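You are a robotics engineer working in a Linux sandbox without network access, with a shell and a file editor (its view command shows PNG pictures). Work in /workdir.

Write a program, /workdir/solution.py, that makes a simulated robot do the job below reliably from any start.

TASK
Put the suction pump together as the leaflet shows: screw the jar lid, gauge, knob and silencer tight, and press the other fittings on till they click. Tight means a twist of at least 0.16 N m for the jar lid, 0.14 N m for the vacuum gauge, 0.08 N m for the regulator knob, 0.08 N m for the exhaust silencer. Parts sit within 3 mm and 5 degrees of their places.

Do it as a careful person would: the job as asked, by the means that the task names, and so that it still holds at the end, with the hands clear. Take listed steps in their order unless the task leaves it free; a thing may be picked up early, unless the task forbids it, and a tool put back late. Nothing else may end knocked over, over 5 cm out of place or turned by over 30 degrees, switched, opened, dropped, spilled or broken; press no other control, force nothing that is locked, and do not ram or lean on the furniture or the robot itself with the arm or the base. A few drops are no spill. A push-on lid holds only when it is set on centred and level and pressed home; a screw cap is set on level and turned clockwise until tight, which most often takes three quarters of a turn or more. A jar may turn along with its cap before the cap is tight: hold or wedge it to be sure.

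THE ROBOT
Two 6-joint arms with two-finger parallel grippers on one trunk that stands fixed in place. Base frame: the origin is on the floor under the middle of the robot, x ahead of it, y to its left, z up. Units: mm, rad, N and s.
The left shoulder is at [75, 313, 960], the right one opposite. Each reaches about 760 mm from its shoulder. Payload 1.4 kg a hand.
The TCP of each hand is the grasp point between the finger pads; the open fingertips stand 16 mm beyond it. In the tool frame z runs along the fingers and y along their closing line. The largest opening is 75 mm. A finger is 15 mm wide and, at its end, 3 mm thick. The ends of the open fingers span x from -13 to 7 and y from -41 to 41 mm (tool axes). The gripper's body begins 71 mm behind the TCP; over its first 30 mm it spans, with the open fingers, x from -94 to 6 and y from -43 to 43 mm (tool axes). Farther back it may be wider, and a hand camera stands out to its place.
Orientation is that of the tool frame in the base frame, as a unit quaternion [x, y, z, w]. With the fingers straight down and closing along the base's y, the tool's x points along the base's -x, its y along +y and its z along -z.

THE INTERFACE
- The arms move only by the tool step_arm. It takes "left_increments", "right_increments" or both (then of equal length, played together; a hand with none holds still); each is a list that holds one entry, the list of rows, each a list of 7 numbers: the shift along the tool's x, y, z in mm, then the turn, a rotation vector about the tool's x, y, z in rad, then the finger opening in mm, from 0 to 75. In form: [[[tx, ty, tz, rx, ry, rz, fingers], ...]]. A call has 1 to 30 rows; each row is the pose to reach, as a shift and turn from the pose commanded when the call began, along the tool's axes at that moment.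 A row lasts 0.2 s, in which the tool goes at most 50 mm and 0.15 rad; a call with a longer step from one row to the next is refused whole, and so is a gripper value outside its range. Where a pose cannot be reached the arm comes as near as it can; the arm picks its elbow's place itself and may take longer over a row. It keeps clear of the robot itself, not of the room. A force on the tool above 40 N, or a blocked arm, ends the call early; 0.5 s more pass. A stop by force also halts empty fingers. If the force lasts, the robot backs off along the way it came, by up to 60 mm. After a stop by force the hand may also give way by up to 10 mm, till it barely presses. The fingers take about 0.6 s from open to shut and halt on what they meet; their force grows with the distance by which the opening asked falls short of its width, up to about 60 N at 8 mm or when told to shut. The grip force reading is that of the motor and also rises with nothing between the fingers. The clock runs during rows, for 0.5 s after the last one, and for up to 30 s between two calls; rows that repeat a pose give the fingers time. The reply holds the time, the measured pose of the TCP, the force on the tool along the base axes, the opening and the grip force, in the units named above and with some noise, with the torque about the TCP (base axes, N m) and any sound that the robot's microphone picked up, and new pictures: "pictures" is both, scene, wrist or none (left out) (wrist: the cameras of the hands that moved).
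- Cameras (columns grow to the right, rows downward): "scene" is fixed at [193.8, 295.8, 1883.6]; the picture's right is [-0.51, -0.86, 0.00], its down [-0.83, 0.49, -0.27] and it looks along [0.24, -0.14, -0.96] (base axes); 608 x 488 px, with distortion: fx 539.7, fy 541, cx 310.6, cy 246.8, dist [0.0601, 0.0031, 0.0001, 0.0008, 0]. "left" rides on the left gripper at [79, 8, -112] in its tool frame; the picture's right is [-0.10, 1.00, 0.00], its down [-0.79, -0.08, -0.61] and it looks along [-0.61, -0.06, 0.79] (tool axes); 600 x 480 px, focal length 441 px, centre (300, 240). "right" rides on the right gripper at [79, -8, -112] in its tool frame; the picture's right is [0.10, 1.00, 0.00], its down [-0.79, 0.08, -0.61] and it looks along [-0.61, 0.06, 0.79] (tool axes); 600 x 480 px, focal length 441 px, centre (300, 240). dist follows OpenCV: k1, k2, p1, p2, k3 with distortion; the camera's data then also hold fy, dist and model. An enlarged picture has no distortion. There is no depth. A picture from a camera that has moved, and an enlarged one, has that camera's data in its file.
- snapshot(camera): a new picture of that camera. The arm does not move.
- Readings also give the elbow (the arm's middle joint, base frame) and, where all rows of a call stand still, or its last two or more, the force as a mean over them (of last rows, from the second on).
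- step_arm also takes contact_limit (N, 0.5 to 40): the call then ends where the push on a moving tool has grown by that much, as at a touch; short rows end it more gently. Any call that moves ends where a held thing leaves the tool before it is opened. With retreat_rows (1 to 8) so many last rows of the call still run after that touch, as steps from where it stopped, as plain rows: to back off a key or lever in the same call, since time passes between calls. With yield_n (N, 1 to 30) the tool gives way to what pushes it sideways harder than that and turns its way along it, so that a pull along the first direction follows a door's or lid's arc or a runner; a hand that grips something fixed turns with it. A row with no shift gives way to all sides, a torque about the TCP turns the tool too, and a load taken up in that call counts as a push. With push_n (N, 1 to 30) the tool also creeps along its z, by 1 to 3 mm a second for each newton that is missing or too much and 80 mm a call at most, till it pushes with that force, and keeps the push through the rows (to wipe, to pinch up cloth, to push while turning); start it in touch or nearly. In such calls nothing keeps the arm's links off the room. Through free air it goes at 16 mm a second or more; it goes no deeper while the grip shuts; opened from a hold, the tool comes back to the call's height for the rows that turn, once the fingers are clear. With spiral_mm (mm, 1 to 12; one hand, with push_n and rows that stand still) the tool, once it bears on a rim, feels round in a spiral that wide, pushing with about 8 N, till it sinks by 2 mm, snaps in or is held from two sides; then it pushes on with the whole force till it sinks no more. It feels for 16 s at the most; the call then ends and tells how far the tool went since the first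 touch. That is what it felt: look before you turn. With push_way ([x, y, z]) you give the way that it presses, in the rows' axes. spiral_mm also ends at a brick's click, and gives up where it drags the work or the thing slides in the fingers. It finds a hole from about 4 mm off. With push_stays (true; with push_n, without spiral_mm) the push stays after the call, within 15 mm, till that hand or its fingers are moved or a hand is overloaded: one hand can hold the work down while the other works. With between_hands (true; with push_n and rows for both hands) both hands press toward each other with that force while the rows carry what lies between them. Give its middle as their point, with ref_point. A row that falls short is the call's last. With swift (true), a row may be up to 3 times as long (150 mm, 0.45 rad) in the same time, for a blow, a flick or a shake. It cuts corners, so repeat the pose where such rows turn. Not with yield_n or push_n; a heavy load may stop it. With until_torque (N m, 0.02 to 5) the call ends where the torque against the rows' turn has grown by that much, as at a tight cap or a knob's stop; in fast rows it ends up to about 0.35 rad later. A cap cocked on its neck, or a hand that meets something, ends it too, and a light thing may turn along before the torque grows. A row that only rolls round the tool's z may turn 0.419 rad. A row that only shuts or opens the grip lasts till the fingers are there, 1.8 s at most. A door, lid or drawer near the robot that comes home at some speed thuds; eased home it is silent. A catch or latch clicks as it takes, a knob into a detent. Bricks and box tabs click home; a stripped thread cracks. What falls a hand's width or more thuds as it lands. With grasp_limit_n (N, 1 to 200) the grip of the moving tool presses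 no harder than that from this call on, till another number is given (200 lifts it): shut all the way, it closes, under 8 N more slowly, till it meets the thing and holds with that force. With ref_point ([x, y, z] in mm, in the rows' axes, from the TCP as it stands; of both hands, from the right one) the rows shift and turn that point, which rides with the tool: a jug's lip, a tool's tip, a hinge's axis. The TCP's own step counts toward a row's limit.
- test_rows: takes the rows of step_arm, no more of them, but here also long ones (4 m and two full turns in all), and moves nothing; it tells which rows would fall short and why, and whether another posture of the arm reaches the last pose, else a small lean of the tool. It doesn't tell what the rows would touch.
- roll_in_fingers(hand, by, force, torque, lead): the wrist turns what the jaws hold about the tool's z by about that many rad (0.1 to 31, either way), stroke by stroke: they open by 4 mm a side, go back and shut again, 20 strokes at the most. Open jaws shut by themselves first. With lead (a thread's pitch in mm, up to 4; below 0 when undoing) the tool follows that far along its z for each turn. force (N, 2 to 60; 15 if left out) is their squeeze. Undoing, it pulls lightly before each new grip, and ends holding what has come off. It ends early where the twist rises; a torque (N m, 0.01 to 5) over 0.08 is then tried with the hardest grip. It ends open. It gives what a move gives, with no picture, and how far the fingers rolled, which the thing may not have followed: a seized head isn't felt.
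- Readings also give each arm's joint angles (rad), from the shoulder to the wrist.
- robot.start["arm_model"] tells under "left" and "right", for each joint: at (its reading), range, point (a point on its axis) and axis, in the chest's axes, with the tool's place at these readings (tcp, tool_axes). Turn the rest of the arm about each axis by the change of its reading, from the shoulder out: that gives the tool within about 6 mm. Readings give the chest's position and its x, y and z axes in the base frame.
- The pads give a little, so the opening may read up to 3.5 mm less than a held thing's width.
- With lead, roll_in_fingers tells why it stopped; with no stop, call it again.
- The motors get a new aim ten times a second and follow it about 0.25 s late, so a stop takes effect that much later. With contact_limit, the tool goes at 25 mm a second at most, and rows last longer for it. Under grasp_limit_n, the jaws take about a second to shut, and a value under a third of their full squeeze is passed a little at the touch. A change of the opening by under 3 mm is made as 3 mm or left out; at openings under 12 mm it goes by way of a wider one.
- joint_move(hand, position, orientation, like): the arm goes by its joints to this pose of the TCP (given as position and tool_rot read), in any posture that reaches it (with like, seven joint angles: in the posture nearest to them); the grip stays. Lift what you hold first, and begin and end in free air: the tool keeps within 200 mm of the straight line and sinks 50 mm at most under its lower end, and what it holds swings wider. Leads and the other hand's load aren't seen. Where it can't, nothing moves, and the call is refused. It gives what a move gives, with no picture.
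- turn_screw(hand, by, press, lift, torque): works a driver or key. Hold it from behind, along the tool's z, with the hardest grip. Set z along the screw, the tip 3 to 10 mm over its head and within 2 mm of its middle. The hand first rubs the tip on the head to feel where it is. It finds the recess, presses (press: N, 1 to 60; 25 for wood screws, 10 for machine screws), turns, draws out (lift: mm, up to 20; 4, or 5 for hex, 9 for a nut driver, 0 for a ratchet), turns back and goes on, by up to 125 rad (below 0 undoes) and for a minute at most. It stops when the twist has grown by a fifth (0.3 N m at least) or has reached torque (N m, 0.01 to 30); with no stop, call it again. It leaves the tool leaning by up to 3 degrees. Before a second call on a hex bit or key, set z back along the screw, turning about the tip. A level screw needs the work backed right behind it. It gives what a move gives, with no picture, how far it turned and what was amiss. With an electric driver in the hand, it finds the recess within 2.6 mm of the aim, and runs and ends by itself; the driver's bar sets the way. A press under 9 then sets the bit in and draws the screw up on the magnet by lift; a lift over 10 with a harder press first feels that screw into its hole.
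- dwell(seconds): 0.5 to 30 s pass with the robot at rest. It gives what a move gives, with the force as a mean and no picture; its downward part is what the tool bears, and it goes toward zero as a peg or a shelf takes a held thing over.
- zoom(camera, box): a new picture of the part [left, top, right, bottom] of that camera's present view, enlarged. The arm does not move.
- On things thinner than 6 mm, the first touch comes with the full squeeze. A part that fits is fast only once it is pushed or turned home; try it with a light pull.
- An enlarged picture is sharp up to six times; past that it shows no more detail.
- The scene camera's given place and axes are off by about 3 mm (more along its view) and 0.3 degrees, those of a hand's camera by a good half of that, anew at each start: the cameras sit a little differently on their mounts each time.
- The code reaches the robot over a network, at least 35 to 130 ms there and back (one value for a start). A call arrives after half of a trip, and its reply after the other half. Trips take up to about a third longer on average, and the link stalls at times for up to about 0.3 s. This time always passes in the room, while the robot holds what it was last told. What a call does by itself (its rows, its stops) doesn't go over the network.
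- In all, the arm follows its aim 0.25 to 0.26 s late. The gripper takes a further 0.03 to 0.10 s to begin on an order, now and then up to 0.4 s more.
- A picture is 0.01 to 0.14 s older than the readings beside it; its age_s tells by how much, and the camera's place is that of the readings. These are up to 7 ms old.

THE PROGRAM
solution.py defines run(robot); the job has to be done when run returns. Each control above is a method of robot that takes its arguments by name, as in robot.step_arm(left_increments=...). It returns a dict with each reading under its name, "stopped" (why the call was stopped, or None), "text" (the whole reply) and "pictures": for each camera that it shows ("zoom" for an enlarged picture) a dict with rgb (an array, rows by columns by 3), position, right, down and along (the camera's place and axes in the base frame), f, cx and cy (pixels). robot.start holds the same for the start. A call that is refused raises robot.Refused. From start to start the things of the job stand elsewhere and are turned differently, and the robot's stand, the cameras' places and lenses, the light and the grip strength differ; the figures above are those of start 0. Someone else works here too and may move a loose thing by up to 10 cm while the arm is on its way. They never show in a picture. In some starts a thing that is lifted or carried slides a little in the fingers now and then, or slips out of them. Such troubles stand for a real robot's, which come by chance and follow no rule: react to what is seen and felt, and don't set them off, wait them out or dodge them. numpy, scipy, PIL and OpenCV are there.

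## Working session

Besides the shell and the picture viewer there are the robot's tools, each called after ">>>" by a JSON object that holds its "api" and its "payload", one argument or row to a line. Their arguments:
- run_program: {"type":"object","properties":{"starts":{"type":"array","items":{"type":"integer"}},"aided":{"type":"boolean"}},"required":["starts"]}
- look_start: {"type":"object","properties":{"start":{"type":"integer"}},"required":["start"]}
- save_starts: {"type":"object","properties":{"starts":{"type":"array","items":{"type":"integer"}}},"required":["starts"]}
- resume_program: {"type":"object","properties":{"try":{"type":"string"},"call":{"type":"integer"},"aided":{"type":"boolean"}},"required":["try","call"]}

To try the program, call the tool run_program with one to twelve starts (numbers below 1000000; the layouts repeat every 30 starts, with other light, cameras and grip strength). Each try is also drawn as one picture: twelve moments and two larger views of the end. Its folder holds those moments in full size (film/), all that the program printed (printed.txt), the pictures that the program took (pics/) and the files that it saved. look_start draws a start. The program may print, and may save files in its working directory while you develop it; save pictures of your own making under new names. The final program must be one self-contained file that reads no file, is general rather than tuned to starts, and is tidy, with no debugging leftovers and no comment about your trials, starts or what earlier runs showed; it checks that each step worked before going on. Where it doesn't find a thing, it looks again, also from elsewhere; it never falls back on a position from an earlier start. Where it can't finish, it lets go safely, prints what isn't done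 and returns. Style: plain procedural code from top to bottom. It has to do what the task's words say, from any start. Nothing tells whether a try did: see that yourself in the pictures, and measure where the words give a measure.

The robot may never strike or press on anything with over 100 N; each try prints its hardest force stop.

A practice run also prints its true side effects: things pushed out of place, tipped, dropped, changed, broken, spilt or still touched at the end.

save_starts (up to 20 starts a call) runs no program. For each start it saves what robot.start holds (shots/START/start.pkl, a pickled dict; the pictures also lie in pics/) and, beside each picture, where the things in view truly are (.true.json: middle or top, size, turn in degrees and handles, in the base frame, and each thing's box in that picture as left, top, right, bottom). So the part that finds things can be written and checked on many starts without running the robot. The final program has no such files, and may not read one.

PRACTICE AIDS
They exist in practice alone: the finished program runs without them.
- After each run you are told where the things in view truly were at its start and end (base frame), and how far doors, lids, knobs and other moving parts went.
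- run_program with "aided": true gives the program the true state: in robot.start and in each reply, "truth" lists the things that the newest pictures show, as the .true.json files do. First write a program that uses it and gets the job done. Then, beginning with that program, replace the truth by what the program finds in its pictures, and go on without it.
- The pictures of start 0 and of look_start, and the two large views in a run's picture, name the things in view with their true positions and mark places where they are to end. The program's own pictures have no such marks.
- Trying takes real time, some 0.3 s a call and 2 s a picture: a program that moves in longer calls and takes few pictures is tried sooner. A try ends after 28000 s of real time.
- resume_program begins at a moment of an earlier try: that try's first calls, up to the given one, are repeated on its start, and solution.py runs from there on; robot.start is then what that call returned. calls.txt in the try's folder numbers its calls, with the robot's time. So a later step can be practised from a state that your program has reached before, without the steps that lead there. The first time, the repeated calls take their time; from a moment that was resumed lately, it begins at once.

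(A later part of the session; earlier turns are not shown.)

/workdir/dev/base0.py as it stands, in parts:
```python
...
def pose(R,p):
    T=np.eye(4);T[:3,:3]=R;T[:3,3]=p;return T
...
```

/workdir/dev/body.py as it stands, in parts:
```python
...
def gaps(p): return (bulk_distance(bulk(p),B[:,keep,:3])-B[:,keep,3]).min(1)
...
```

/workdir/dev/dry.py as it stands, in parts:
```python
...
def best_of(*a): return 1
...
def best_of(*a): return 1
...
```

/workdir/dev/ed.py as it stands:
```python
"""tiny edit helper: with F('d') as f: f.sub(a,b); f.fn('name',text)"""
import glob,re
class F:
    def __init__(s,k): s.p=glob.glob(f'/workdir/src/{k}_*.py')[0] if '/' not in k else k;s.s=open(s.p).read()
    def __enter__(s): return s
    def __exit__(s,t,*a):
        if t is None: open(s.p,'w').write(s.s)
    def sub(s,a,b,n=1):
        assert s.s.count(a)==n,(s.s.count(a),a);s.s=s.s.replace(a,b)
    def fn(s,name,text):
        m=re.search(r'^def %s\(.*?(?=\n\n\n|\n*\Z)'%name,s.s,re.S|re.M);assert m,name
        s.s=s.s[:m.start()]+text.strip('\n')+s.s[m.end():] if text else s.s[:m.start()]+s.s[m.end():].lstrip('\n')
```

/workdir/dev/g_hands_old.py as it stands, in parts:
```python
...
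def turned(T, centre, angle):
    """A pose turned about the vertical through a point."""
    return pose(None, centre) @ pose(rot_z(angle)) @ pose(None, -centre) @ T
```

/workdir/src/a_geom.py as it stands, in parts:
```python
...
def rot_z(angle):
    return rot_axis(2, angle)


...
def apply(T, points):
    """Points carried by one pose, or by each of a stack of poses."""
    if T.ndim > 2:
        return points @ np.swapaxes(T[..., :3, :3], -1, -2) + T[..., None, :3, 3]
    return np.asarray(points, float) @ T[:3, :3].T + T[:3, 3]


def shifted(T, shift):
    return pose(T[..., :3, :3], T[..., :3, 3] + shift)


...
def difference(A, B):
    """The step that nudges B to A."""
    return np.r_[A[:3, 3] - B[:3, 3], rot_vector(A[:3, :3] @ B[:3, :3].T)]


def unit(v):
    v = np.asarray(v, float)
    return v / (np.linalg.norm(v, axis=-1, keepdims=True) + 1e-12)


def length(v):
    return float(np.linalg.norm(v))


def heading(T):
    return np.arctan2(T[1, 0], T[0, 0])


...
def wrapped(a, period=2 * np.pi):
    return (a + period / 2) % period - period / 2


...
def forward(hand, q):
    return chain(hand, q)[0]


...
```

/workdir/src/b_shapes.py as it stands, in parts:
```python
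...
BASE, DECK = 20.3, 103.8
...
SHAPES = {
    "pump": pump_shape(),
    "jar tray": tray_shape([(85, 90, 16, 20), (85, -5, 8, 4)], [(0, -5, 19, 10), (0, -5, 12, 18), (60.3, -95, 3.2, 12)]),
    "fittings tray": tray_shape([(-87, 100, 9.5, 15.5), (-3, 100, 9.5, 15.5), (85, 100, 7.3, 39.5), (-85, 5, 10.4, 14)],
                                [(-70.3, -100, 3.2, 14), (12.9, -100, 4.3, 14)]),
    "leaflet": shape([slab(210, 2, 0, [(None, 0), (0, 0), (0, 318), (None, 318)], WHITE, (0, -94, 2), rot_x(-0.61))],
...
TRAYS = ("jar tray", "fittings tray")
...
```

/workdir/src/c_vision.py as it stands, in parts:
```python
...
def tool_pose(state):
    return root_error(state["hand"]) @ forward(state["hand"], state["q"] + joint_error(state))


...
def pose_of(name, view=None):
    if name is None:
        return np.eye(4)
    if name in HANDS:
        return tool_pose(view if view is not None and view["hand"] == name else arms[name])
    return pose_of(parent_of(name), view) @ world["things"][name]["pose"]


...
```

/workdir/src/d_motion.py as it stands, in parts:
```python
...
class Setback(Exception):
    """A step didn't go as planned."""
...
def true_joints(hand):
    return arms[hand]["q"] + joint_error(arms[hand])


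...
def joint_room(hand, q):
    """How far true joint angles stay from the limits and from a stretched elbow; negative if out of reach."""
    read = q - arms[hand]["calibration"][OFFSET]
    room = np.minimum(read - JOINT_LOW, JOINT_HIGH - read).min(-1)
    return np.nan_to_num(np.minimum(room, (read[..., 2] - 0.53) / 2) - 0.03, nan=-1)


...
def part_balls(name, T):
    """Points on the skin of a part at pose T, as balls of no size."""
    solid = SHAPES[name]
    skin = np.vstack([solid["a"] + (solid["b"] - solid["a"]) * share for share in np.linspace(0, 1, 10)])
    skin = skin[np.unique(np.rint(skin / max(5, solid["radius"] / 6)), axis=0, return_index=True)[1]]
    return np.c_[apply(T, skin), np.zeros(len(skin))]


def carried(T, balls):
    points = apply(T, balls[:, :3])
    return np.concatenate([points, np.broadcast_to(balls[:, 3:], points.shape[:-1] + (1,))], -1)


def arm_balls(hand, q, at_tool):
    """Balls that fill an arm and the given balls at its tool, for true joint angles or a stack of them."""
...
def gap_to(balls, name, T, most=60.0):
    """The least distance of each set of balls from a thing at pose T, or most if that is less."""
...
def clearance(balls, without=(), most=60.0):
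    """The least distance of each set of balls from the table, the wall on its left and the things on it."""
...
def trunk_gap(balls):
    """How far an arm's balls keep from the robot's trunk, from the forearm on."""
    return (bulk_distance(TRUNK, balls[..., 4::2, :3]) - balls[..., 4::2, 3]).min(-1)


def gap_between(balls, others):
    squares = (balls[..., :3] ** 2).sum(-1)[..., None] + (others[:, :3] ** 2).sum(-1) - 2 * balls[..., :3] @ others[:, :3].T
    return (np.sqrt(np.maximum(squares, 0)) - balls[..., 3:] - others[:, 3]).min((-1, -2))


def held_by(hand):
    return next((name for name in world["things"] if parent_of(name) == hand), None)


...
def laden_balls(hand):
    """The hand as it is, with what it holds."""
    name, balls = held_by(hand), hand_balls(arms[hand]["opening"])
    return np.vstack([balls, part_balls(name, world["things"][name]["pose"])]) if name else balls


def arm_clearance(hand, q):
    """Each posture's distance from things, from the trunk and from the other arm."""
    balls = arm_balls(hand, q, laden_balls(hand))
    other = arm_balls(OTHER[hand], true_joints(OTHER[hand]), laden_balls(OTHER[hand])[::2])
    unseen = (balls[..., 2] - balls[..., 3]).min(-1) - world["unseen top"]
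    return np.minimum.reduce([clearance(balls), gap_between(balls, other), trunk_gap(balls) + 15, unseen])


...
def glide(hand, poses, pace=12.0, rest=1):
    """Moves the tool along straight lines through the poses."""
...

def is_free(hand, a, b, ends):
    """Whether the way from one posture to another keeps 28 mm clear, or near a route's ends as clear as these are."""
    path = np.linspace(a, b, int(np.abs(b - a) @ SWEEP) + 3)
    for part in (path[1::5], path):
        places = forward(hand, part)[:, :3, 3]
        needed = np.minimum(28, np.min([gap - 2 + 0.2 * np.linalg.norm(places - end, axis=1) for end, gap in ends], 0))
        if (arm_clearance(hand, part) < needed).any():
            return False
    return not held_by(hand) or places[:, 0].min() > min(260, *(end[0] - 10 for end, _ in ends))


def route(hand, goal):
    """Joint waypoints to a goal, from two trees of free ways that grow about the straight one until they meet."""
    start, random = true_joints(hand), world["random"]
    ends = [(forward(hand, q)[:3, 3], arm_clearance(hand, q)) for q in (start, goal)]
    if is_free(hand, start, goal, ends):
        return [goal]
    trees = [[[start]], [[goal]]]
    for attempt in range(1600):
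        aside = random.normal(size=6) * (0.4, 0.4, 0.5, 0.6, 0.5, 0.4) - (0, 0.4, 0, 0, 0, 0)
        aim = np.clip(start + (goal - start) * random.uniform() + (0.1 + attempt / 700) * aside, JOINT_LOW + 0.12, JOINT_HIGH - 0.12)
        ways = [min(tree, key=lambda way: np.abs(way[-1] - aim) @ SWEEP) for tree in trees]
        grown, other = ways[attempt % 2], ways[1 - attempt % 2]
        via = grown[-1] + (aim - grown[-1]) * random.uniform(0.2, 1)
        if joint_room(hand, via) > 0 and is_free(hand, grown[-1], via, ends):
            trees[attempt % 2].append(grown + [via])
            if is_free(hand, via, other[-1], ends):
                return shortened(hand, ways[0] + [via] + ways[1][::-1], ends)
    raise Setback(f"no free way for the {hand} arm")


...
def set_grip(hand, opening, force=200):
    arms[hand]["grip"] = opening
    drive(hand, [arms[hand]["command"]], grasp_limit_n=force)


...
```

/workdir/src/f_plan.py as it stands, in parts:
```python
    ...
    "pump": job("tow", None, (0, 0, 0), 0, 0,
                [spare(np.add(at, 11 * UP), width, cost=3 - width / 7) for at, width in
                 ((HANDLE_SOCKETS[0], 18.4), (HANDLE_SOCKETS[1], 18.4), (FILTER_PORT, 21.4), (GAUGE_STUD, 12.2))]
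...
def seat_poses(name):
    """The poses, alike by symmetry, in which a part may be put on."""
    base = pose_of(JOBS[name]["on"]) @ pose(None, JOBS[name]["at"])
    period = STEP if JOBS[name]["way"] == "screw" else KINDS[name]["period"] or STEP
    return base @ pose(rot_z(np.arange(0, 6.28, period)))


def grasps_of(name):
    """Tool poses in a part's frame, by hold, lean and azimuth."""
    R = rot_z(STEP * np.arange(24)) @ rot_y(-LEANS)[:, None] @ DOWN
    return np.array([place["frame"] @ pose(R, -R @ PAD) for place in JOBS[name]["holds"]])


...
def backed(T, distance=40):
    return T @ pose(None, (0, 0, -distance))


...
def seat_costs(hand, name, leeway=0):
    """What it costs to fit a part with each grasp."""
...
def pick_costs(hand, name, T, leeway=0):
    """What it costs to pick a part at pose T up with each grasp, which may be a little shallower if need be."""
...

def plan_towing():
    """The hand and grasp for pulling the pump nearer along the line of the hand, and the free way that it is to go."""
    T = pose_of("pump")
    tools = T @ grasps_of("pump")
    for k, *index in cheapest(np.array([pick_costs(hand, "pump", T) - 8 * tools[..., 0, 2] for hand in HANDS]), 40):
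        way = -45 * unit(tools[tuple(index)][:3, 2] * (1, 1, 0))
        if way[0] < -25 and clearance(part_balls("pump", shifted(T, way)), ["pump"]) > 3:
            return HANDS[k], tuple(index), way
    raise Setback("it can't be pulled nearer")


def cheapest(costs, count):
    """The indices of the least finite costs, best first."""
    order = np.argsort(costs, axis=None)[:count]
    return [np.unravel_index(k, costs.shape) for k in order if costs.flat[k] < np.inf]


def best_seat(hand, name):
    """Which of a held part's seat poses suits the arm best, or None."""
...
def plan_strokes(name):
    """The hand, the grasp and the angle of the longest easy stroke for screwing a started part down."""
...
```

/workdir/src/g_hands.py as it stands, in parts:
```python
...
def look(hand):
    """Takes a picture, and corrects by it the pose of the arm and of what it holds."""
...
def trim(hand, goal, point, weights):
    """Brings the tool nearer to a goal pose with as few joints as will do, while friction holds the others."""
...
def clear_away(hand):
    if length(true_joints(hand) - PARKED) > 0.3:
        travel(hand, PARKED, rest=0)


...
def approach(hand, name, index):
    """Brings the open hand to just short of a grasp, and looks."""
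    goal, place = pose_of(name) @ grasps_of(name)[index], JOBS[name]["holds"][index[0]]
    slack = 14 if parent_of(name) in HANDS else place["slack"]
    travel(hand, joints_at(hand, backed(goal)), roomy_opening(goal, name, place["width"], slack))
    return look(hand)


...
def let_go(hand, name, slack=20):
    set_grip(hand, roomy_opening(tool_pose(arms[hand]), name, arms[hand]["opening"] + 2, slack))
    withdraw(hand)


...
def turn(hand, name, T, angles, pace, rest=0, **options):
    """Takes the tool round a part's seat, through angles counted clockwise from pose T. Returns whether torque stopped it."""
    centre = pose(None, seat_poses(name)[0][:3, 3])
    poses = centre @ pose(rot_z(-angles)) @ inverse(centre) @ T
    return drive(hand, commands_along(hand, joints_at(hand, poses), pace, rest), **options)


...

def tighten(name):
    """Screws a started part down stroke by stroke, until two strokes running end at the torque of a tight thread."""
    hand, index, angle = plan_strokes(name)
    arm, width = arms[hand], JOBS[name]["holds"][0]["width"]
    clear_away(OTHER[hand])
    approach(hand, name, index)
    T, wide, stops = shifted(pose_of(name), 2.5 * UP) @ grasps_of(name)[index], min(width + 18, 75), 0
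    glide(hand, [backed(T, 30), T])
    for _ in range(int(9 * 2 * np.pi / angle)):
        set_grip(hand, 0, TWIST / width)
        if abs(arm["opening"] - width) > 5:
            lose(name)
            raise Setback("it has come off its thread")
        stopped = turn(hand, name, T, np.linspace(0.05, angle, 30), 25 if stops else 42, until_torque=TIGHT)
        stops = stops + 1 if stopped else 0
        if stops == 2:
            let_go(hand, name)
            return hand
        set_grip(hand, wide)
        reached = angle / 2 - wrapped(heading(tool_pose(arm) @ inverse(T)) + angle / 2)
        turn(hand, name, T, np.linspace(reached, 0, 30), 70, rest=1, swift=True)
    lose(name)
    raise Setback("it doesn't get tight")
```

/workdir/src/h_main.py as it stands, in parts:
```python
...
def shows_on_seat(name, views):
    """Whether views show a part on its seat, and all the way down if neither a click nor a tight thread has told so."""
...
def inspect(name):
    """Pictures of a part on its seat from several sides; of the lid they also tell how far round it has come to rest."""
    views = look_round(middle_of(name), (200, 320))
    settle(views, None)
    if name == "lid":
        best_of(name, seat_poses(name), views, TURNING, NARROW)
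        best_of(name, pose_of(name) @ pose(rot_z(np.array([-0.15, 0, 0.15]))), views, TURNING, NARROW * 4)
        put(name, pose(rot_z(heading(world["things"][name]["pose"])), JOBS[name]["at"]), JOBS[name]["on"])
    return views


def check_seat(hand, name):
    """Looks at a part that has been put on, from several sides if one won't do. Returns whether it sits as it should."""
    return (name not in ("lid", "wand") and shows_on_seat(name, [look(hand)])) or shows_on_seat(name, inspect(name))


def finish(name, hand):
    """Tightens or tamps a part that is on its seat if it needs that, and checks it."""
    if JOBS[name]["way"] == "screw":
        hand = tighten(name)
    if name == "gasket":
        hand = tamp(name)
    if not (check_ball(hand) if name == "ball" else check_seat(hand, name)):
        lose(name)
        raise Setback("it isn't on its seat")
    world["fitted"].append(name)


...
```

```bash
cd /workdir; cut -c1-220 runs/045_start63/o.txt
```

```text
1068 #497 strokes left 30 30
(0, np.int64(12), np.int64(19))
1070 #499 look l pump 0.72/205 d[ 1 -1  0] tilt 0/1 e4
1070 #500 before elbow 40.0 [555.0, 207.0, 889.0] lid 48.0 [537.0, 226.0, 870.0] tool 128.6 [0.0, 0.03, 0.04] [-3.8 -1.1 -1.1]
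1074 #502 trim [-0.5 -1.9 -0.6] -> [-0.4  0.4 -0.7] 0.6deg 1
1076 #504 gripped elbow 40.0 [557.0, 208.0, 889.0] lid 48.0 [538.0, 226.0, 870.0] tool 129.0 [0.04, 0.01, 0.0] [-0.11  0.24 -0.13]
1077 #506 lift 8 elbow 40.0 [556.0, 208.0, 895.0] lid 48.0 [537.0, 226.0, 875.0] tool 129.1 [-0.02, -0.03, 0.0] [ 0.5 -0.5 -3.2]
1079 #508 lift 16 elbow 40.0 [555.0, 208.0, 902.0] lid 48.0 [536.0, 226.0, 882.0] tool 129.2 [-0.01, -0.08, -0.01] [-0.5 -0.1 -3. ]
1081 #510 lift 0 elbow 40.0 [555.0, 208.0, 890.0] lid 48.0 [536.0, 226.0, 870.0] tool 129.1 [0.0, 0.06, 0.01] [ 1.5 -0.3  2.4]
1083 #511 turn False 358/-3 Mz -0.15 grip 29.4
1083 #512 turned -0.05 elbow 42.0 [556.0, 208.0, 890.0] lid 49.0 [536.0, 226.0, 870.0] tool 131.4 [-0.04, 0.04, -0.15] [ 4.4 -0.9  0.2]
1085 #513 turn False 355/-6 Mz -0.13 grip 29.4
1085 #514 turned -0.10 elbow 45.0 [556.0, 207.0, 889.0] lid 49.0 [537.0, 225.0, 870.0] tool 134.3 [0.02, 0.03, -0.13] [ 4.5 -0.1 -0.1]
1087 #515 turn False 353/-8 Mz -0.16 grip 29.1
1087 #516 turned -0.14 elbow 47.0 [556.0, 208.0, 889.0] lid 49.0 [537.0, 225.0, 870.0] tool 136.3 [0.0, 0.02, -0.16] [4.6 0.9 0.5]
1089 #518 lift 8 elbow 47.0 [556.0, 208.0, 893.0] lid 49.0 [536.0, 225.0, 874.0] tool 136.4 [-0.03, -0.08, -0.03] [ 1.5  0.4 -2.4]
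1091 #520 lift 16 elbow 47.0 [555.0, 208.0, 900.0] lid 49.0 [536.0, 225.0, 881.0] tool 136.6 [-0.03, -0.08, -0.01] [-0.4 -0.3 -4. ]
1092 #522 lift 0 elbow 47.0 [555.0, 208.0, 890.0] lid 48.0 [535.0, 226.0, 870.0] tool 136.4 [0.03, 0.12, 0.0] [5.2 0.4 0.2]
1094 #523 bear 7   F [ 2. -1.  4.]
1094 #524 bear elbow 47.0 [555.0, 208.0, 890.0] lid 48.0 [536.0, 225.0, 870.0] tool 136.5 [-0.08, 0.01, 0.0] [ 1.6 -0.7  3.7]
1096 #525 bear 14   F [ 3. -2. 13.]
1096 #526 bear elbow 47.0 [556.0, 207.0, 889.0] lid 48.0 [536.0, 225.0, 870.0] tool 136.6 [0.07, -0.04, 0.01] [ 2.8 -1.7 13.1]
1097 #527 bear 20   F [ 1. -0. 18.]
1097 #528 bear elbow 47.0 [556.0, 207.0, 889.0] lid 48.0 [536.0, 225.0, 870.0] tool 136.8 [0.0, -0.02, 0.03] [ 1.3 -0.5 17.5]
1098 #529 bear 25   F [ 2. -1. 24.]
1098 #530 bear elbow 47.0 [556.0, 207.0, 889.0] lid 48.0 [536.0, 225.0, 870.0] tool 136.9 [-0.03, -0.09, 0.0] [ 1.5 -1.4 24. ]
1100 #531 bear 0   F [-1.  0.  4.]
1100 #532 bear elbow 47.0 [556.0, 207.0, 889.0] lid 48.0 [536.0, 225.0, 870.0] tool 136.4 [0.03, -0.04, -0.01] [-0.8  0.2  3.9]
1100 #532 end; real 83 in calls 82
```

```bash
cd /workdir; export OMP_NUM_THREADS=1 OPENBLAS_NUM_THREADS=1; cat > /tmp/e.py <<'E'
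exec(open('/workdir/dev/ed.py').read())
with F('g') as f:
    f.sub('''def tighten(name):''','''def swivel(name, angle):
    """Turns a part that swivels on its seat clockwise by an angle."""
    hand, (place, lean, side), _ = plan_strokes(name)
    clear_away(OTHER[hand])
    approach(hand, name, (place, lean, side - 1))
    T = pose_of(name) @ grasps_of(name)[place, lean, side - 1]
    glide(hand, [backed(T, 30), T])
    trim(hand, T, apply(T, PAD), (0.8, 0.8, 0.4, 20, 20, 20))
    set_grip(hand, 0, JOBS[name]["squeeze"])
    turn(hand, name, tool_pose(arms[hand]), np.array([angle]), 8, rest=2)
    let_go(hand, name)


def tighten(name):''')
with F('h') as f:
    f.sub('''of the lid they also tell how far round it has come to rest."""''','''of the lid and the elbow they also tell how it is turned."""''')
    f.sub('''JOBS[name]["at"]), JOBS[name]["on"])
    return views''','''JOBS[name]["at"]), JOBS[name]["on"])
    if name == "elbow":
        best_of(name, seat_poses(name), views, TURNING, MEDIUM)
    return views''')
    f.sub('''    return (name not in ("lid", "wand") and shows_on_seat(name, [look(hand)])) or shows_on_seat(name, inspect(name))''',
    '''    at_a_glance = name not in ("lid", "elbow", "wand") and shows_on_seat(name, [look(hand)])
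    return at_a_glance or shows_on_seat(name, inspect(name))''')
    f.sub('''    world["fitted"].append(name)
''','''    askew = heading(world["things"][name]["pose"])
    if name == "elbow" and abs(askew) > 0.05:
        swivel(name, askew)
    else:
        world["fitted"].append(name)
''')
    f.sub('"""Tightens or tamps a part that is on its seat if it needs that, and checks it."""','"""Tightens, tamps or swivels a part that is on its seat if it needs that, and checks it."""')
E
python /tmp/e.py; awk '/== gauge/{f=1} /== elbow/{f=0} f' runs/043_start61/o.txt | cut -c1-160 | head -40
```

```text
 848 #385 == gauge None
 848 #385 grasp right 0 30 0 None
 858 #388 look r pump 0.00/0 d[3 1 0] tilt 0/0 e3
 861 #390 trim [ 2.  -2.6  0.2] -> [-0.4 -1.1 -1.4] 0.5deg 1
 863 #391 took 42.8 0.43/286 d[ 0 -1  0] tilt 0/0
 865 #392 lifted 43 45
 865 #392 == gauge right
 871 #394 look r pump 0.71/122 held 0.21/286 d[-1  0  1] tilt 1/1 e5
 874 #396 look r pump 0.66/75 held 0.21/294 d[0 0 0] tilt 1/1 e4
 877 #398 trim [1.9 1.8 5.2] -> [0.  0.  1.9] 0.2deg 2
 879 #399 lead_in True [-0.1  0.2  1.6] F [2. 2. 4.]
 883 #400 turn False 45/45 Mz 0.1 grip 29.3
 886 #402 bear 0 [-0.   0.7  1.4] 0.6deg F [-2. -5. -5.]
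 888 #403 == gauge pump
 888 #403 strokes left 0 180
gauge: no free way for the right arm
 888 #403 == gauge pump
 888 #403 strokes left 0 180
gauge: no free way for the right arm
 888 #403 == gauge pump
 888 #403 strokes left 0 180
gauge: no free way for the right arm
 888 #403 == gauge pump
 888 #403 strokes left 0 180
gauge: no free way for the right arm
 888 #403 == gauge pump
 888 #403 strokes left 0 180
gauge: no free way for the right arm
 888 #403 == gauge pump
 888 #403 strokes left 0 180
gauge: no free way for the right arm
 888 #403 == gauge pump
 888 #403 strokes left 0 180
gauge: no free way for the right arm
 888 #403 == gauge pump
 888 #403 strokes left 0 180
gauge: no free way for the right arm
 888 #403 == gauge pump
 888 #403 strokes left 0 180
gauge: no free way for the right arm
```

```bash
cd /workdir; export OMP_NUM_THREADS=1 OPENBLAS_NUM_THREADS=1; cat > /tmp/t.py <<'E'
exec(open('/workdir/dev/h.py').read())
(w,a),_,truth=pickle.load(open('/workdir/runs/043_start61/cp_403.pkl','rb'));world.update(w);arms.update(a)
h='right';q=true_joints(h);print(q,joint_room(h,q),JOINT_LOW,JOINT_HIGH,tool_pose(arms[h])[:3,3])
def parts(q):
    balls = arm_balls(h, q, laden_balls(h))
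    other = arm_balls(OTHER[h], true_joints(OTHER[h]), laden_balls(OTHER[h])[::2])
    return np.array([clearance(balls), gap_between(balls, other), trunk_gap(balls) + 15])
print(parts(q),parts(PARKED))
for s in np.linspace(0,1,11): print(s,parts(q+(PARKED-q)*s),forward(h,q+(PARKED-q)*s)[:3,3])
for k in range(4):
    t=time.time()
    try: print(np.array(route(h,PARKED)))
    except Setback as e: print(e)
    print(time.time()-t)
E
python /tmp/t.py
```

```text
[0.94 1.17 0.48 1.13 1.93 0.73] -0.05749343042695765 [-2.58 -1.54  0.04 -1.54  0.04 -2.06] [3.02 2.06 3.05 1.54 3.11 2.06] [427.98 139.89 872.61]
[ 10.05 271.38 129.8 ] [ 60.   472.78 138.76]
0.0 [ 10.05 271.38 129.8 ] [417.66 139.96 868.31]
0.1 [ 15.95 337.78 195.41] [472.34  53.14 897.04]
0.2 [ 39.64 405.83 242.84] [504.82 -40.59 923.84]
0.30000000000000004 [ 60.   461.28 271.71] [ 514.58 -135.32  948.19]
0.4 [ 60.   491.05 267.05] [ 502.74 -225.3   969.63]
0.5 [ 60.   511.01 260.12] [ 471.9  -305.4   987.72]
0.6000000000000001 [ 60.   520.21 236.98] [ 425.91 -371.52 1002.12]
0.7000000000000001 [ 60.   522.85 209.59] [ 369.5  -420.86 1012.53]
0.8 [ 60.   517.08 184.62] [ 307.85 -452.11 1018.75]
0.9 [ 60.  499.1 159.1] [ 246.14 -465.5  1020.63]
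1.0 [ 60.   472.78 138.76] [ 189.1  -462.69 1018.15]
no free way for the right arm
11.550452947616577
no free way for the right arm
11.52736783027649
no free way for the right arm
10.594923734664917
no free way for the right arm
10.981804847717285
```

```bash
cd /workdir; export OMP_NUM_THREADS=1 OPENBLAS_NUM_THREADS=1; cat > /tmp/e.py <<'E'
exec(open('/workdir/dev/ed.py').read())
with F('d') as f:
    f.fn('is_free','''
def is_free(hand, a, b, ends):
    """Whether the way from one posture to another keeps its margin, or near a route's ends as clear as these are."""
    path = np.linspace(a, b, int(np.abs(b - a) @ SWEEP) + 3)
    for part in (path[1::5], path):
        places = forward(hand, part)[:, :3, 3]
        needed = [np.minimum(margin, gap - 2 + margin / 140 * np.linalg.norm(places - end, axis=1)) for end, gap, margin in ends]
        if (arm_clearance(hand, part) < np.min(needed, 0)).any():
            return False
    return not held_by(hand) or places[:, 0].min() > min(260, *(end[0] - 10 for end, *_ in ends))
''')
    f.sub('def route(hand, goal):','def route(hand, goal, margin=28):')
    f.sub('arm_clearance(hand, q)) for q in (start, goal)]','min(arm_clearance(hand, q), margin), margin) for q in (start, goal)]')
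    f.sub('''    raise Setback(f"no free way''','''    if margin > 7:
        return route(hand, goal, margin / 2)
    raise Setback(f"no free way''')
    f.sub('for attempt in range(1600):','for count in range(1200):')
    f.sub('attempt / 700','count / 700');f.sub('ways[attempt % 2], ways[1 - attempt % 2]','ways[count % 2], ways[1 - count % 2]');f.sub('trees[attempt % 2]','trees[count % 2]')
E
python /tmp/e.py; python /tmp/t.py | tail -8;  awk '/== gasket/{f=1} /== lid/{f=0} f' runs/043_start63/o.txt | cut -c1-160 | head -70
```

```text
 [-0.9  -0.15  1.8   1.4   1.57  0.  ]]
9.431634664535522
[[ 0.77  0.32  0.6   1.1   1.74  0.6 ]
 [-0.9  -0.15  1.8   1.4   1.57  0.  ]]
11.34335708618164
[[ 0.76  0.72  0.68  1.02  1.69  1.03]
 [-0.9  -0.15  1.8   1.4   1.57  0.  ]]
10.611099004745483
 343 #179 == gasket None
 343 #179 grasp left 0 20 1 None
 350 #181 look l pump 0.50/36 d[3 3 1] tilt 0/0 e6
 355 #185 trim [2.1 1.  1. ] -> [-1.  -0.2  0.1] 0.5deg 3
 358 #186 took 46.2 0.50/231 d[1 2 0] tilt 0/0
 360 #187 lifted 45 45
 360 #187 == gasket left
 363 #189 look l pump 0.44/114 held 0.20/106 d[ 1 -1 -1] tilt 1/0 e2
 366 #191 look l pump 0.42/212 held 0.23/238 d[ 2 -1 -3] tilt 1/1 e8
 369 #193 trim [ 0.1 -1.1  2.4] -> [ 0.1 -0.2  0.8] 1.0deg 2
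 371 #194 lead_in True [-0.7  1.2  7.3] F [-2.  0.  4.]
 374 #196 == gasket cage
 376 #198 look l pump 0.49/170 d[ 3 -2 -5] tilt 0/16 e1
 377 #199 trim [-1.2 -0.7 -1.5] -> [-1.  -0.1 -1.9] 0.5deg 1
 381 #201 bear 12   F [ 2. -1. 12.]
 382 #202 bear 20   F [ 1. -1. 19.]
 384 #203 bear 28   F [ 0. -0. 25.]
 385 #204 bear 0   F [ 1. -0.  5.]
 388 #206 look l pump 0.55/131 d[ 2 -1 -5] tilt 0/15 e2
   seat gasket 0.62 NO d[ 2 -1 -5] tilt 0/15
   seat gasket 0.62 NO d[ 2 -1 -5] tilt 0/15
gasket: it isn't on its seat
 401 #214 == gasket MISSING
 418 #222 found True 4 d[ 2 -1 -5] tilt 0/15 [535.0, 226.0, 870.0] 15
 418 #222 == gasket cage
 422 #224 look l pump 0.36/128 d[ 2 -1 -5] tilt 0/15 e6
 424 #226 trim [ 1.6  3.6 -3.9] -> [-0.8  0.4  1.6] 0.8deg 2
 428 #228 bear 12   F [2. 0. 8.]
 429 #229 bear 20   F [ 0. -0. 19.]
 431 #230 bear 28   F [ 2. -1. 25.]
 433 #231 bear 0   F [-2.  0.  4.]
 435 #233 look l pump 0.44/122 d[-1  0  1] tilt 0/0 e3
   seat gasket 0.66  d[-1  0  1] tilt 0/0
```

```bash
cd /workdir; export OMP_NUM_THREADS=1 OPENBLAS_NUM_THREADS=1; awk '/== jar/{exit} {print}' runs/043_start69/o.txt | cut -c1-200 | head -70; cat > /tmp/t.py <<'E'
exec(open('/workdir/dev/h.py').read())
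M,log=pickle.load(open('/workdir/runs/043_start69/log.pkl','rb'));last={}
for n,(name,kw,r) in log.items():
    for t in r.get('truth',[]):
        if t['name'] in('pump unit','fittings tray','jar tray'):
            c=np.r_[t['centre'][:2],t['yaw']]
            if t['name'] not in last or np.abs(c-last[t['name']]).max()>3: print(n,t['name'],c);last[t['name']]=c
E
python /tmp/t.py
```

```text
 169 #80 survey [] []
 185 #82 look l pump 0.65/128 d[0 0 3] tilt 0/0 e3
 188 #84 trim [ 1.5  2.8 -1.3] -> [ 0.9  0.2 -0.5] 0.2deg 1
 190 #85 took 18.3 0.65/128 d[0 0 3] tilt 0/0
 196 #87 bear 0   F [ 3. -2. -4.]
 291 #147 TEXT towed [532.  -4. 802.] [540.0, -6.0, 799.0]
 307 #149 look l pump 0.69/238 d[0 0 3] tilt 0/0 e5
 313 #153 trim [ 1.7  1.9 -1.9] -> [ 0.3  0.5 -1. ] 0.4deg 3
 314 #154 took 18.9 0.69/238 d[0 0 3] tilt 0/0
 320 #156 bear 0   F [ 4. -1. -3.]
 421 #217 TEXT towed [488. -16. 802.] [497.0, -19.0, 799.0]
pump: it can't be pulled nearer
pump: it can't be pulled nearer
pump: it can't be pulled nearer
1 pump unit [585.  19. 161.]
1 fittings tray [ 503. -250.  -90.]
4 jar tray [500. 357. -86.]
86 pump unit [541.  -6. 142.]
86 fittings tray [ 495. -266.  -93.]
155 pump unit [497. -19. 125.]
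155 fittings tray [ 480. -295.  -94.]
```

View /workdir/runs/043_start69/film.png

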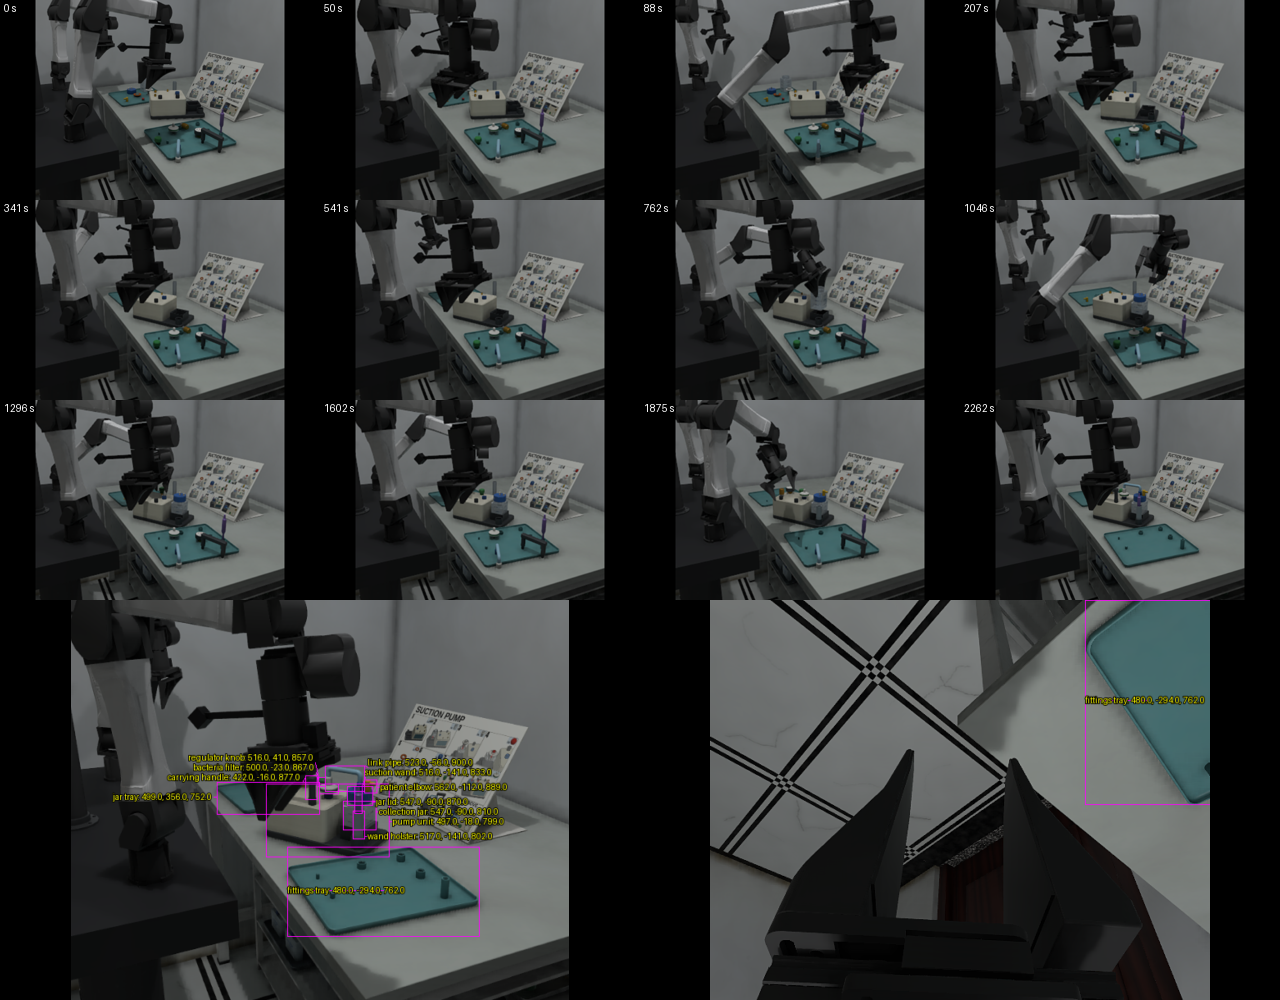

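```bash
cd /workdir; export OMP_NUM_THREADS=1 OPENBLAS_NUM_THREADS=1; grep -c towed runs/0[34]*/o.txt | grep -v ':0' | tr '\n' ' '; grep -n "HANDLE_SOCKETS\|^POCKET\|^FILTER_PORT\|_STUD\b.*=\|HOLSTER_SOCKET.*=" src/b_shapes.py | head; cat > /tmp/t.py <<'E'
exec(open('/workdir/dev/h.py').read())
print(SHAPES['pump']['middle'],SHAPES['pump']['bulk'][:2])
import re
for f in sorted(glob.glob('/workdir/runs/0[234]*/o.txt')):
    s=open(f).read();d=os.path.dirname(f)
    ms=list(re.finditer(r'#(\d+) TEXT towed',s))
    if not ms: continue
    cps=sorted(int(x.split('cp_')[1][:-4]) for x in glob.glob(d+'/cp_*.pkl'))
    for m in ms:
        n=int(m[1]);k=max(c for c in cps if c<n)
        if n not in cps: continue
        (w1,a1),_,t1=pickle.load(open(f'{d}/cp_{n}.pkl','rb'))
        (w,a),_,t0=pickle.load(open(f'{d}/cp_{k}.pkl','rb'));world.clear();world.update(w);arms.update(a);world.setdefault('wall',700)
        T0,T1=w['things']['pump']['pose'],w1['things']['pump']['pose']
        try: h,i,way=plan_towing()
        except Setback: print(d,'none');continue
        p=JOBS['pump']['holds'][i[0]]['frame'][:3,3];dd=apply(T1,p)-apply(T0,p);r=(apply(T0,p)-apply(T0,SHAPES['pump']['middle']))*(1,1,0)
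        w_=wrapped(heading(T1)-heading(T0))
        print(d[-11:],k,h,i[0],way[:2].round(),dd[:2].round(),'r',r[:2].round(),'turn %.1f'%np.degrees(w_),'pred',[round(np.degrees(np.cross(r,dd)[2]/(rho**2+r@r)),1) for rho in (80,120)],'mid',apply(T0,SHAPES['pump']['middle'])[:2].round(),round(np.degrees(heading(T0))))
E
python /tmp/t.py
```

```text
runs/030_start3/o.txt:1 runs/036_start33/o.txt:1 runs/038_start39/o.txt:2 runs/039_start40/o.txt:1 runs/043_start60/o.txt:1 runs/043_start63/o.txt:1 runs/043_start69/o.txt:2 82:POCKET, HOLSTER_SOCKET, FILTER_PORT = (-87.8, 0.0, BASE), (-111.8, 54.0, BASE), (-4.8, 0.0, DECK)
83:KNOB_STUD, GAUGE_STUD, SILENCER_STUD = (38.1, -50.0, DECK), (102.0, -42.0, DECK), (108.0, 24.0, DECK)
84:HANDLE_SOCKETS = ((3.2, 59.9, DECK), (87.1, 59.9, DECK))
93:    lofts += [socket(9.2, 8.4, 5.8, 15.1, DARK, at) for at in HANDLE_SOCKETS]
97:    return shape(lofts, bulk + [drum(9.2, 90, 119, *at[:2]) for at in HANDLE_SOCKETS])
[ 0.   0.  61.7] [[  0.    0.   10.5 135.   75.   10.5  13. ]
 [ 47.6   0.   51.9  86.5  74.   51.9  13. ]]
/030_start3 80 left 2 [-43.  12.] [-51.  26.] r [4. 2.] turn 5.0 pred [np.float64(2.0), np.float64(0.9)] mid [523. 153.] -150
036_start33 81 left 2 [-43.  12.] [-51.  24.] r [4. 2.] turn 3.6 pred [np.float64(2.0), np.float64(0.9)] mid [523. 153.] -150
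038_start39 80 left 0 [-45.   3.] [-62. -15.] r [-22. -56.] turn -18.9 pred [np.float64(-18.0), np.float64(-10.0)] mid [579.  22.] 161
038_start39 147 left 0 [-45.   6.] [-57.   3.] r [-39. -46.] turn -17.0 pred [np.float64(-15.6), np.float64(-8.7)] mid [533.  -3.] 143
039_start40 80 right 1 [-45.  -1.] [-51. -23.] r [-66. -82.] turn -7.7 pred [np.float64(-8.6), np.float64(-5.9)] mid [509.  28.] -163
043_start60 80 left 2 [-45.   5.] [-54. -14.] r [-1. -5.] turn -20.8 pred [np.float64(-2.2), np.float64(-1.0)] mid [498. 191.] 83
043_start63 81 left 2 [-43.  12.] [-50.  23.] r [4. 2.] turn 3.4 pred [np.float64(1.9), np.float64(0.9)] mid [522. 153.] -150
043_start69 80 left 0 [-45.   3.] [-63. -15.] r [-22. -56.] turn -19.1 pred [np.float64(-18.1), np.float64(-10.1)] mid [578.  22.] 162
043_start69 147 left 0 [-45.   6.] [-56.   1.] r [-39. -46.] turn -17.5 pred [np.float64(-14.8), np.float64(-8.2)] mid [532.  -4.] 142
```

```bash
cd /workdir; export OMP_NUM_THREADS=1 OPENBLAS_NUM_THREADS=1; sed -n 78,98p src/b_shapes.py; cat > /tmp/e.py <<'E'
exec(open('/workdir/dev/ed.py').read())
with F('f') as f:
    f.fn('plan_towing','''
def plan_towing():
    """The hand, the grasp and the way for pulling the pump nearer along the line of the hand, so that it swings into nothing."""
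    T, options = pose_of("pump"), []
    tools = T @ grasps_of("pump")
    for hand in HANDS:
        costs = pick_costs(hand, "pump", T) - 8 * tools[..., 0, 2]
        for index in cheapest(np.where(costs == costs.min(-1, keepdims=True), costs, np.inf), 40):
            point, way = apply(tools[index], PAD), -45 * unit(tools[index][:3, 2] * (1, 1, 0))
            lever = (point - apply(T, PUMP_BALANCE)) * (1, 1, 0)
            swung = pose(rot_z(np.cross(lever, way)[2] / (60 ** 2 + lever @ lever)), point + way) @ shifted(T, -point)
            gap = min(clearance(part_balls("pump", end) + (0, 0, 25, 25), ["pump"], 20) for end in (swung, shifted(T, way)))
            if way[0] < -25 and gap > 0:
                options.append((costs[index] - gap / 8 + 4 * length(difference(swung, T)[3:]), hand, index, way))
    if not options:
        raise Setback("it can't be pulled nearer")
    return min(options, key=lambda option: option[0])[1:]
''')
with F('b') as f:
    f.sub('HANDLE_SOCKETS = ((3.2, 59.9, DECK), (87.1, 59.9, DECK))','HANDLE_SOCKETS, PUMP_BALANCE = ((3.2, 59.9, DECK), (87.1, 59.9, DECK)), (40.0, 0.0, 0.0)')
E
python /tmp/e.py; grep -n "^TABLE_Z" src/*.py; cat > /tmp/t.py <<'E'
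exec(open('/workdir/dev/h.py').read())
(w,a),_,t0=pickle.load(open('/workdir/runs/043_start69/cp_80.pkl','rb'));world.update(w);arms.update(a)
b=part_balls('pump',pose_of('pump'));print(len(b),b[:,2].min(),clearance(b,['pump']))
print([gap_to(b,n,pose_of(n)) for n in TRAYS])
E
python /tmp/t.py
```

```text
    return whole


BASE, DECK = 20.3, 103.8
POCKET, HOLSTER_SOCKET, FILTER_PORT = (-87.8, 0.0, BASE), (-111.8, 54.0, BASE), (-4.8, 0.0, DECK)
KNOB_STUD, GAUGE_STUD, SILENCER_STUD = (38.1, -50.0, DECK), (102.0, -42.0, DECK), (108.0, 24.0, DECK)
HANDLE_SOCKETS = ((3.2, 59.9, DECK), (87.1, 59.9, DECK))


def pump_shape():
    lofts = [slab(134.8, 74.8, 13, [(None, 4.5), (0, 4.5), (0, 18), (2, BASE), (None, BASE)], DARK),
             slab(86.4, 74, 13, [(None, BASE), (0, BASE), (0, DECK - 4), (3.3, DECK), (None, DECK)], CREAM, (47.5, 0, 0)),
             slab(32.3, 32.3, 0, [(3.9, 0), (0, 0), (0, 34.7), (1, 34.7), (3.9, 31.7), (3.9, 0), (0, 0)], DARK, POCKET),
             socket(15.8, 14.8, 12.2, 24.7, DARK, HOLSTER_SOCKET), socket(10.7, 8.6, 6.2, 12.2, BLUE, FILTER_PORT),
             peg(3.9, 11.4, BRASS, KNOB_STUD), peg(6.1, 11.4, BRASS, GAUGE_STUD), peg(5, 11.4, BRASS, SILENCER_STUD)]
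    lofts += [socket(9.2, 8.4, 5.8, 15.1, DARK, at) for at in HANDLE_SOCKETS]
    bulk = [block(135, 75, 0, 21, corner=13), block(86.5, 74, 0, DECK, 47.6, 0, 13), block(32.3, 32.3, 0, 55, *POCKET[:2]),
            drum(16, 0, 45, *HOLSTER_SOCKET[:2]), drum(10.7, 90, 116, *FILTER_PORT[:2]), drum(4, 90, 114.5, *KNOB_STUD[:2]),
            drum(6, 90, 114.5, *GAUGE_STUD[:2]), drum(5, 90, 114.5, *SILENCER_STUD[:2])]
    return shape(lofts, bulk + [drum(9.2, 90, 119, *at[:2]) for at in HANDLE_SOCKETS])

src/b_shapes.py:4:TABLE_Z = 740.0
196 744.4826433337904 4.482643333790406
[np.float64(60.0), np.float64(37.84381227111573)]
```

```bash
cd /workdir; export OMP_NUM_THREADS=1 OPENBLAS_NUM_THREADS=1; cat > /tmp/e.py <<'E'
exec(open('/workdir/dev/ed.py').read())
with F('f') as f:
    f.sub('''            gap = min(clearance(part_balls("pump", end) + (0, 0, 25, 25), ["pump"], 20) for end in (swung, shifted(T, way)))
            if way[0] < -25 and gap > 0:
                options.append((costs[index] - gap / 8 + 4 * length(difference(swung, T)[3:]), hand, index, way))
''','''            gaps = np.min([gap_to(carried(np.array([shifted(T, way), swung]), skin), tray, pose_of(tray), 35) for tray in TRAYS], 0)
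            if way[0] < -25 and gaps.max() > 3:
                options.append((costs[index] - gaps.min() / 8 + 3 * length(difference(swung, T)[3:]), hand, index, way))
                DEBUG.append((options[-1],gaps,np.degrees(difference(swung, T)[5])))
''')
    f.sub('''    T, options = pose_of("pump"), []
''','''    T, skin, options = pose_of("pump"), part_balls("pump", np.eye(4)), []
''')
E
python /tmp/e.py; cat > /tmp/t.py <<'E'
exec(open('/workdir/dev/h.py').read())
for p in ('043_start69/cp_80','043_start69/cp_147','043_start60/cp_80','043_start63/cp_81','039_start40/cp_80'):
    (w,a),_,t0=pickle.load(open(f'/workdir/runs/{p}.pkl','rb'));world.update(w);arms.update(a);DEBUG=[]
    t=time.time();plan_towing();print(p,time.time()-t);seen=set()
    for (c,h,i,way),g,tn in sorted(DEBUG,key=lambda x:x[0][0]):
        if (h,i[0]) not in seen: print('  %.1f'%c,h,int(i[0]),round(np.degrees(LEANS[i[1]])),way[:2].round(),g.round(),tn.round());seen.add((h,i[0]))
    things=dict(world['things']);put("pump", shifted(pose_of("pump"), (8, 0, 0)));o={}
    for name in PARTS:
        c=min(seat_costs(hand, name).min() for hand in HANDS)
        if c>6: o[name]=round(c,1)
        put(name, min(seat_poses(name), key=lambda T: T[0, 1]))
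    print('  ',o)
E
python /tmp/t.py
```

```text
043_start69/cp_80 0.5569753646850586
  -7.5 left 2 48 [-45.   3.] [32. 25.] -5.0
  -7.3 left 3 75 [-45.   3.] [32. 35.] 16.0
  -6.2 right 3 -50 [-43.  14.] [35. 35.] 12.0
  -4.9 right 2 48 [-44.  -9.] [21.  7.] -10.0
  -4.3 left 1 75 [-45.   3.] [32.  1.] -13.0
  -4.2 right 1 75 [-44.  -9.] [21. -2.] -8.0
  -3.8 left 0 75 [-45.   3.] [32. -0.] -20.0
  -3.8 right 0 75 [-45.   3.] [32. -0.] -20.0
   {'elbow': np.float64(98.3), 'filter': np.float64(6.0), 'pipe': np.float64(38.9)}
043_start69/cp_147 0.6128053665161133
  -4.5 left 1 75 [-45.   6.] [6. 1.] -8.0
  -4.0 left 2 30 [-42.  17.] [17. 12.] -5.0
  -3.8 left 3 75 [-45.   6.] [ 6. 35.] 19.0
  -3.7 left 0 75 [-45.   6.] [ 6. -1.] -21.0
  -3.6 right 3 -50 [-42.  17.] [17. 35.] 16.0
  -1.7 right 1 -33 [-42.  17.] [17.  1.] -13.0
  0.2 right 0 -22 [-36.  27.] [28. -2.] -18.0
   {'elbow': np.float64(10.4), 'pipe': np.float64(27.8)}
043_start60/cp_80 0.596228837966919
  -7.3 left 0 75 [-45.  -7.] [33. 22.] -6.0
  -7.1 right 0 75 [-45.  -7.] [33. 22.] -6.0
  -7.0 right 2 75 [-45.  -7.] [33. 23.] -20.0
  -6.7 left 4 55 [-45.   5.] [23. 20.] -13.0
  -6.1 left 2 75 [-45.   5.] [23. 14.] -21.0
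  -6.0 left 3 63 [-45.   5.] [23. 28.] 17.0
  -5.6 right 4 55 [-45.  -7.] [33. 11.] -12.0
  -5.2 right 1 75 [-41. -18.] [22. 17.] 19.0
  -5.2 left 1 75 [-45.  -7.] [33. 11.] 17.0
   {'pipe': np.float64(154.8)}
043_start63/cp_81 0.5607202053070068
  -8.3 left 3 63 [-45.   0.] [35. 35.] 2.0
  -8.2 left 1 75 [-45.   0.] [35. 35.] -21.0
  -8.2 left 0 48 [-45.   0.] [35. 35.] -10.0
  -8.1 right 1 75 [-45.   0.] [35. 35.] -21.0
  -8.0 right 3 63 [-45.   0.] [35. 35.] 2.0
  -8.0 left 2 48 [-45.   0.] [35. 30.] 10.0
  -7.7 right 2 48 [-39. -22.] [31. 31.] 0.0
  -7.6 right 0 48 [-44. -11.] [35. 35.] -15.0
  -3.7 left 4 48 [-32.  32.] [12. 22.] 12.0
   {'elbow': np.float64(6.6), 'holster': np.float64(inf)}
039_start40/cp_80 0.5819563865661621
  -8.1 right 1 75 [-45.  -1.] [35. 34.] -19.0
  -8.0 left 1 75 [-44.  10.] [35. 35.] -21.0
  -7.9 left 3 63 [-45.  -1.] [35. 35.] 7.0
  -7.9 right 0 48 [-45.  -1.] [35. 35.] -15.0
  -7.8 right 3 63 [-45.  -1.] [35. 35.] 7.0
  -7.8 left 0 48 [-45.  -1.] [35. 35.] -15.0
  -7.8 left 2 48 [-45.  -1.] [35. 27.] 5.0
  -7.7 right 2 48 [-45.  -1.] [35. 27.] 5.0
   {'elbow': np.float64(17.1)}
```

```bash
cd /workdir; export OMP_NUM_THREADS=1 OPENBLAS_NUM_THREADS=1; cat > /tmp/e.py <<'E'
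exec(open('/workdir/dev/ed.py').read())
with F('f') as f:
    f.sub('''                DEBUG.append((options[-1],gaps,np.degrees(difference(swung, T)[5])))
''','')
    f.sub('cost=3 - width / 7','cost=4.5 - width / 4.5')
E
python /tmp/e.py; for s in 69 60 63; do ls runs/043_start$s/snap_{8,9,10,11}[0-9].png | sed 's/.*snap_//; s/.png//' | sort -n | tr '\n' ' '; grep -B3 towed runs/043_start$s/o.txt | cut -c1-100| head -4; done
```

```text
82 91 93 95 97 99 101 103 105 107 109 111 113 115 117  188 #84 trim [ 1.5  2.8 -1.3] -> [ 0.9  0.2 -0.5] 0.2deg 1
 190 #85 took 18.3 0.65/128 d[0 0 3] tilt 0/0
 196 #87 bear 0   F [ 3. -2. -4.]
 291 #147 TEXT towed [532.  -4. 802.] [540.0, -6.0, 799.0]
82 92 94 96 98 100 107 109  182 #85 trim [-0.5  2.4 -4.5] -> [ 0.5  0.9 -1. ] 0.2deg 2
 183 #86 took 21.6 0.59/309 d[0 0 3] tilt 0/0
 189 #88 bear 0   F [ 6. -3. -2.]
 206 #98 TEXT towed [446. 177. 802.] [434.0, 182.0, 799.0]
83 92 94 96 98 100 107 109 118  185 #85 trim [-0.9 -0.9 -1.5] -> [-0.2  0.3 -1.1] 0.4deg 1
 186 #86 took 21.1 0.61/236 d[0 0 3] tilt 0/0
 193 #88 bear 0   F [ 5. -2. -4.]
 211 #98 TEXT towed [473. 176. 802.] [463.0, 177.0, 799.0]ls: cannot access 'runs/043_start60/snap_11[0-9].png': No such file or directory
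```

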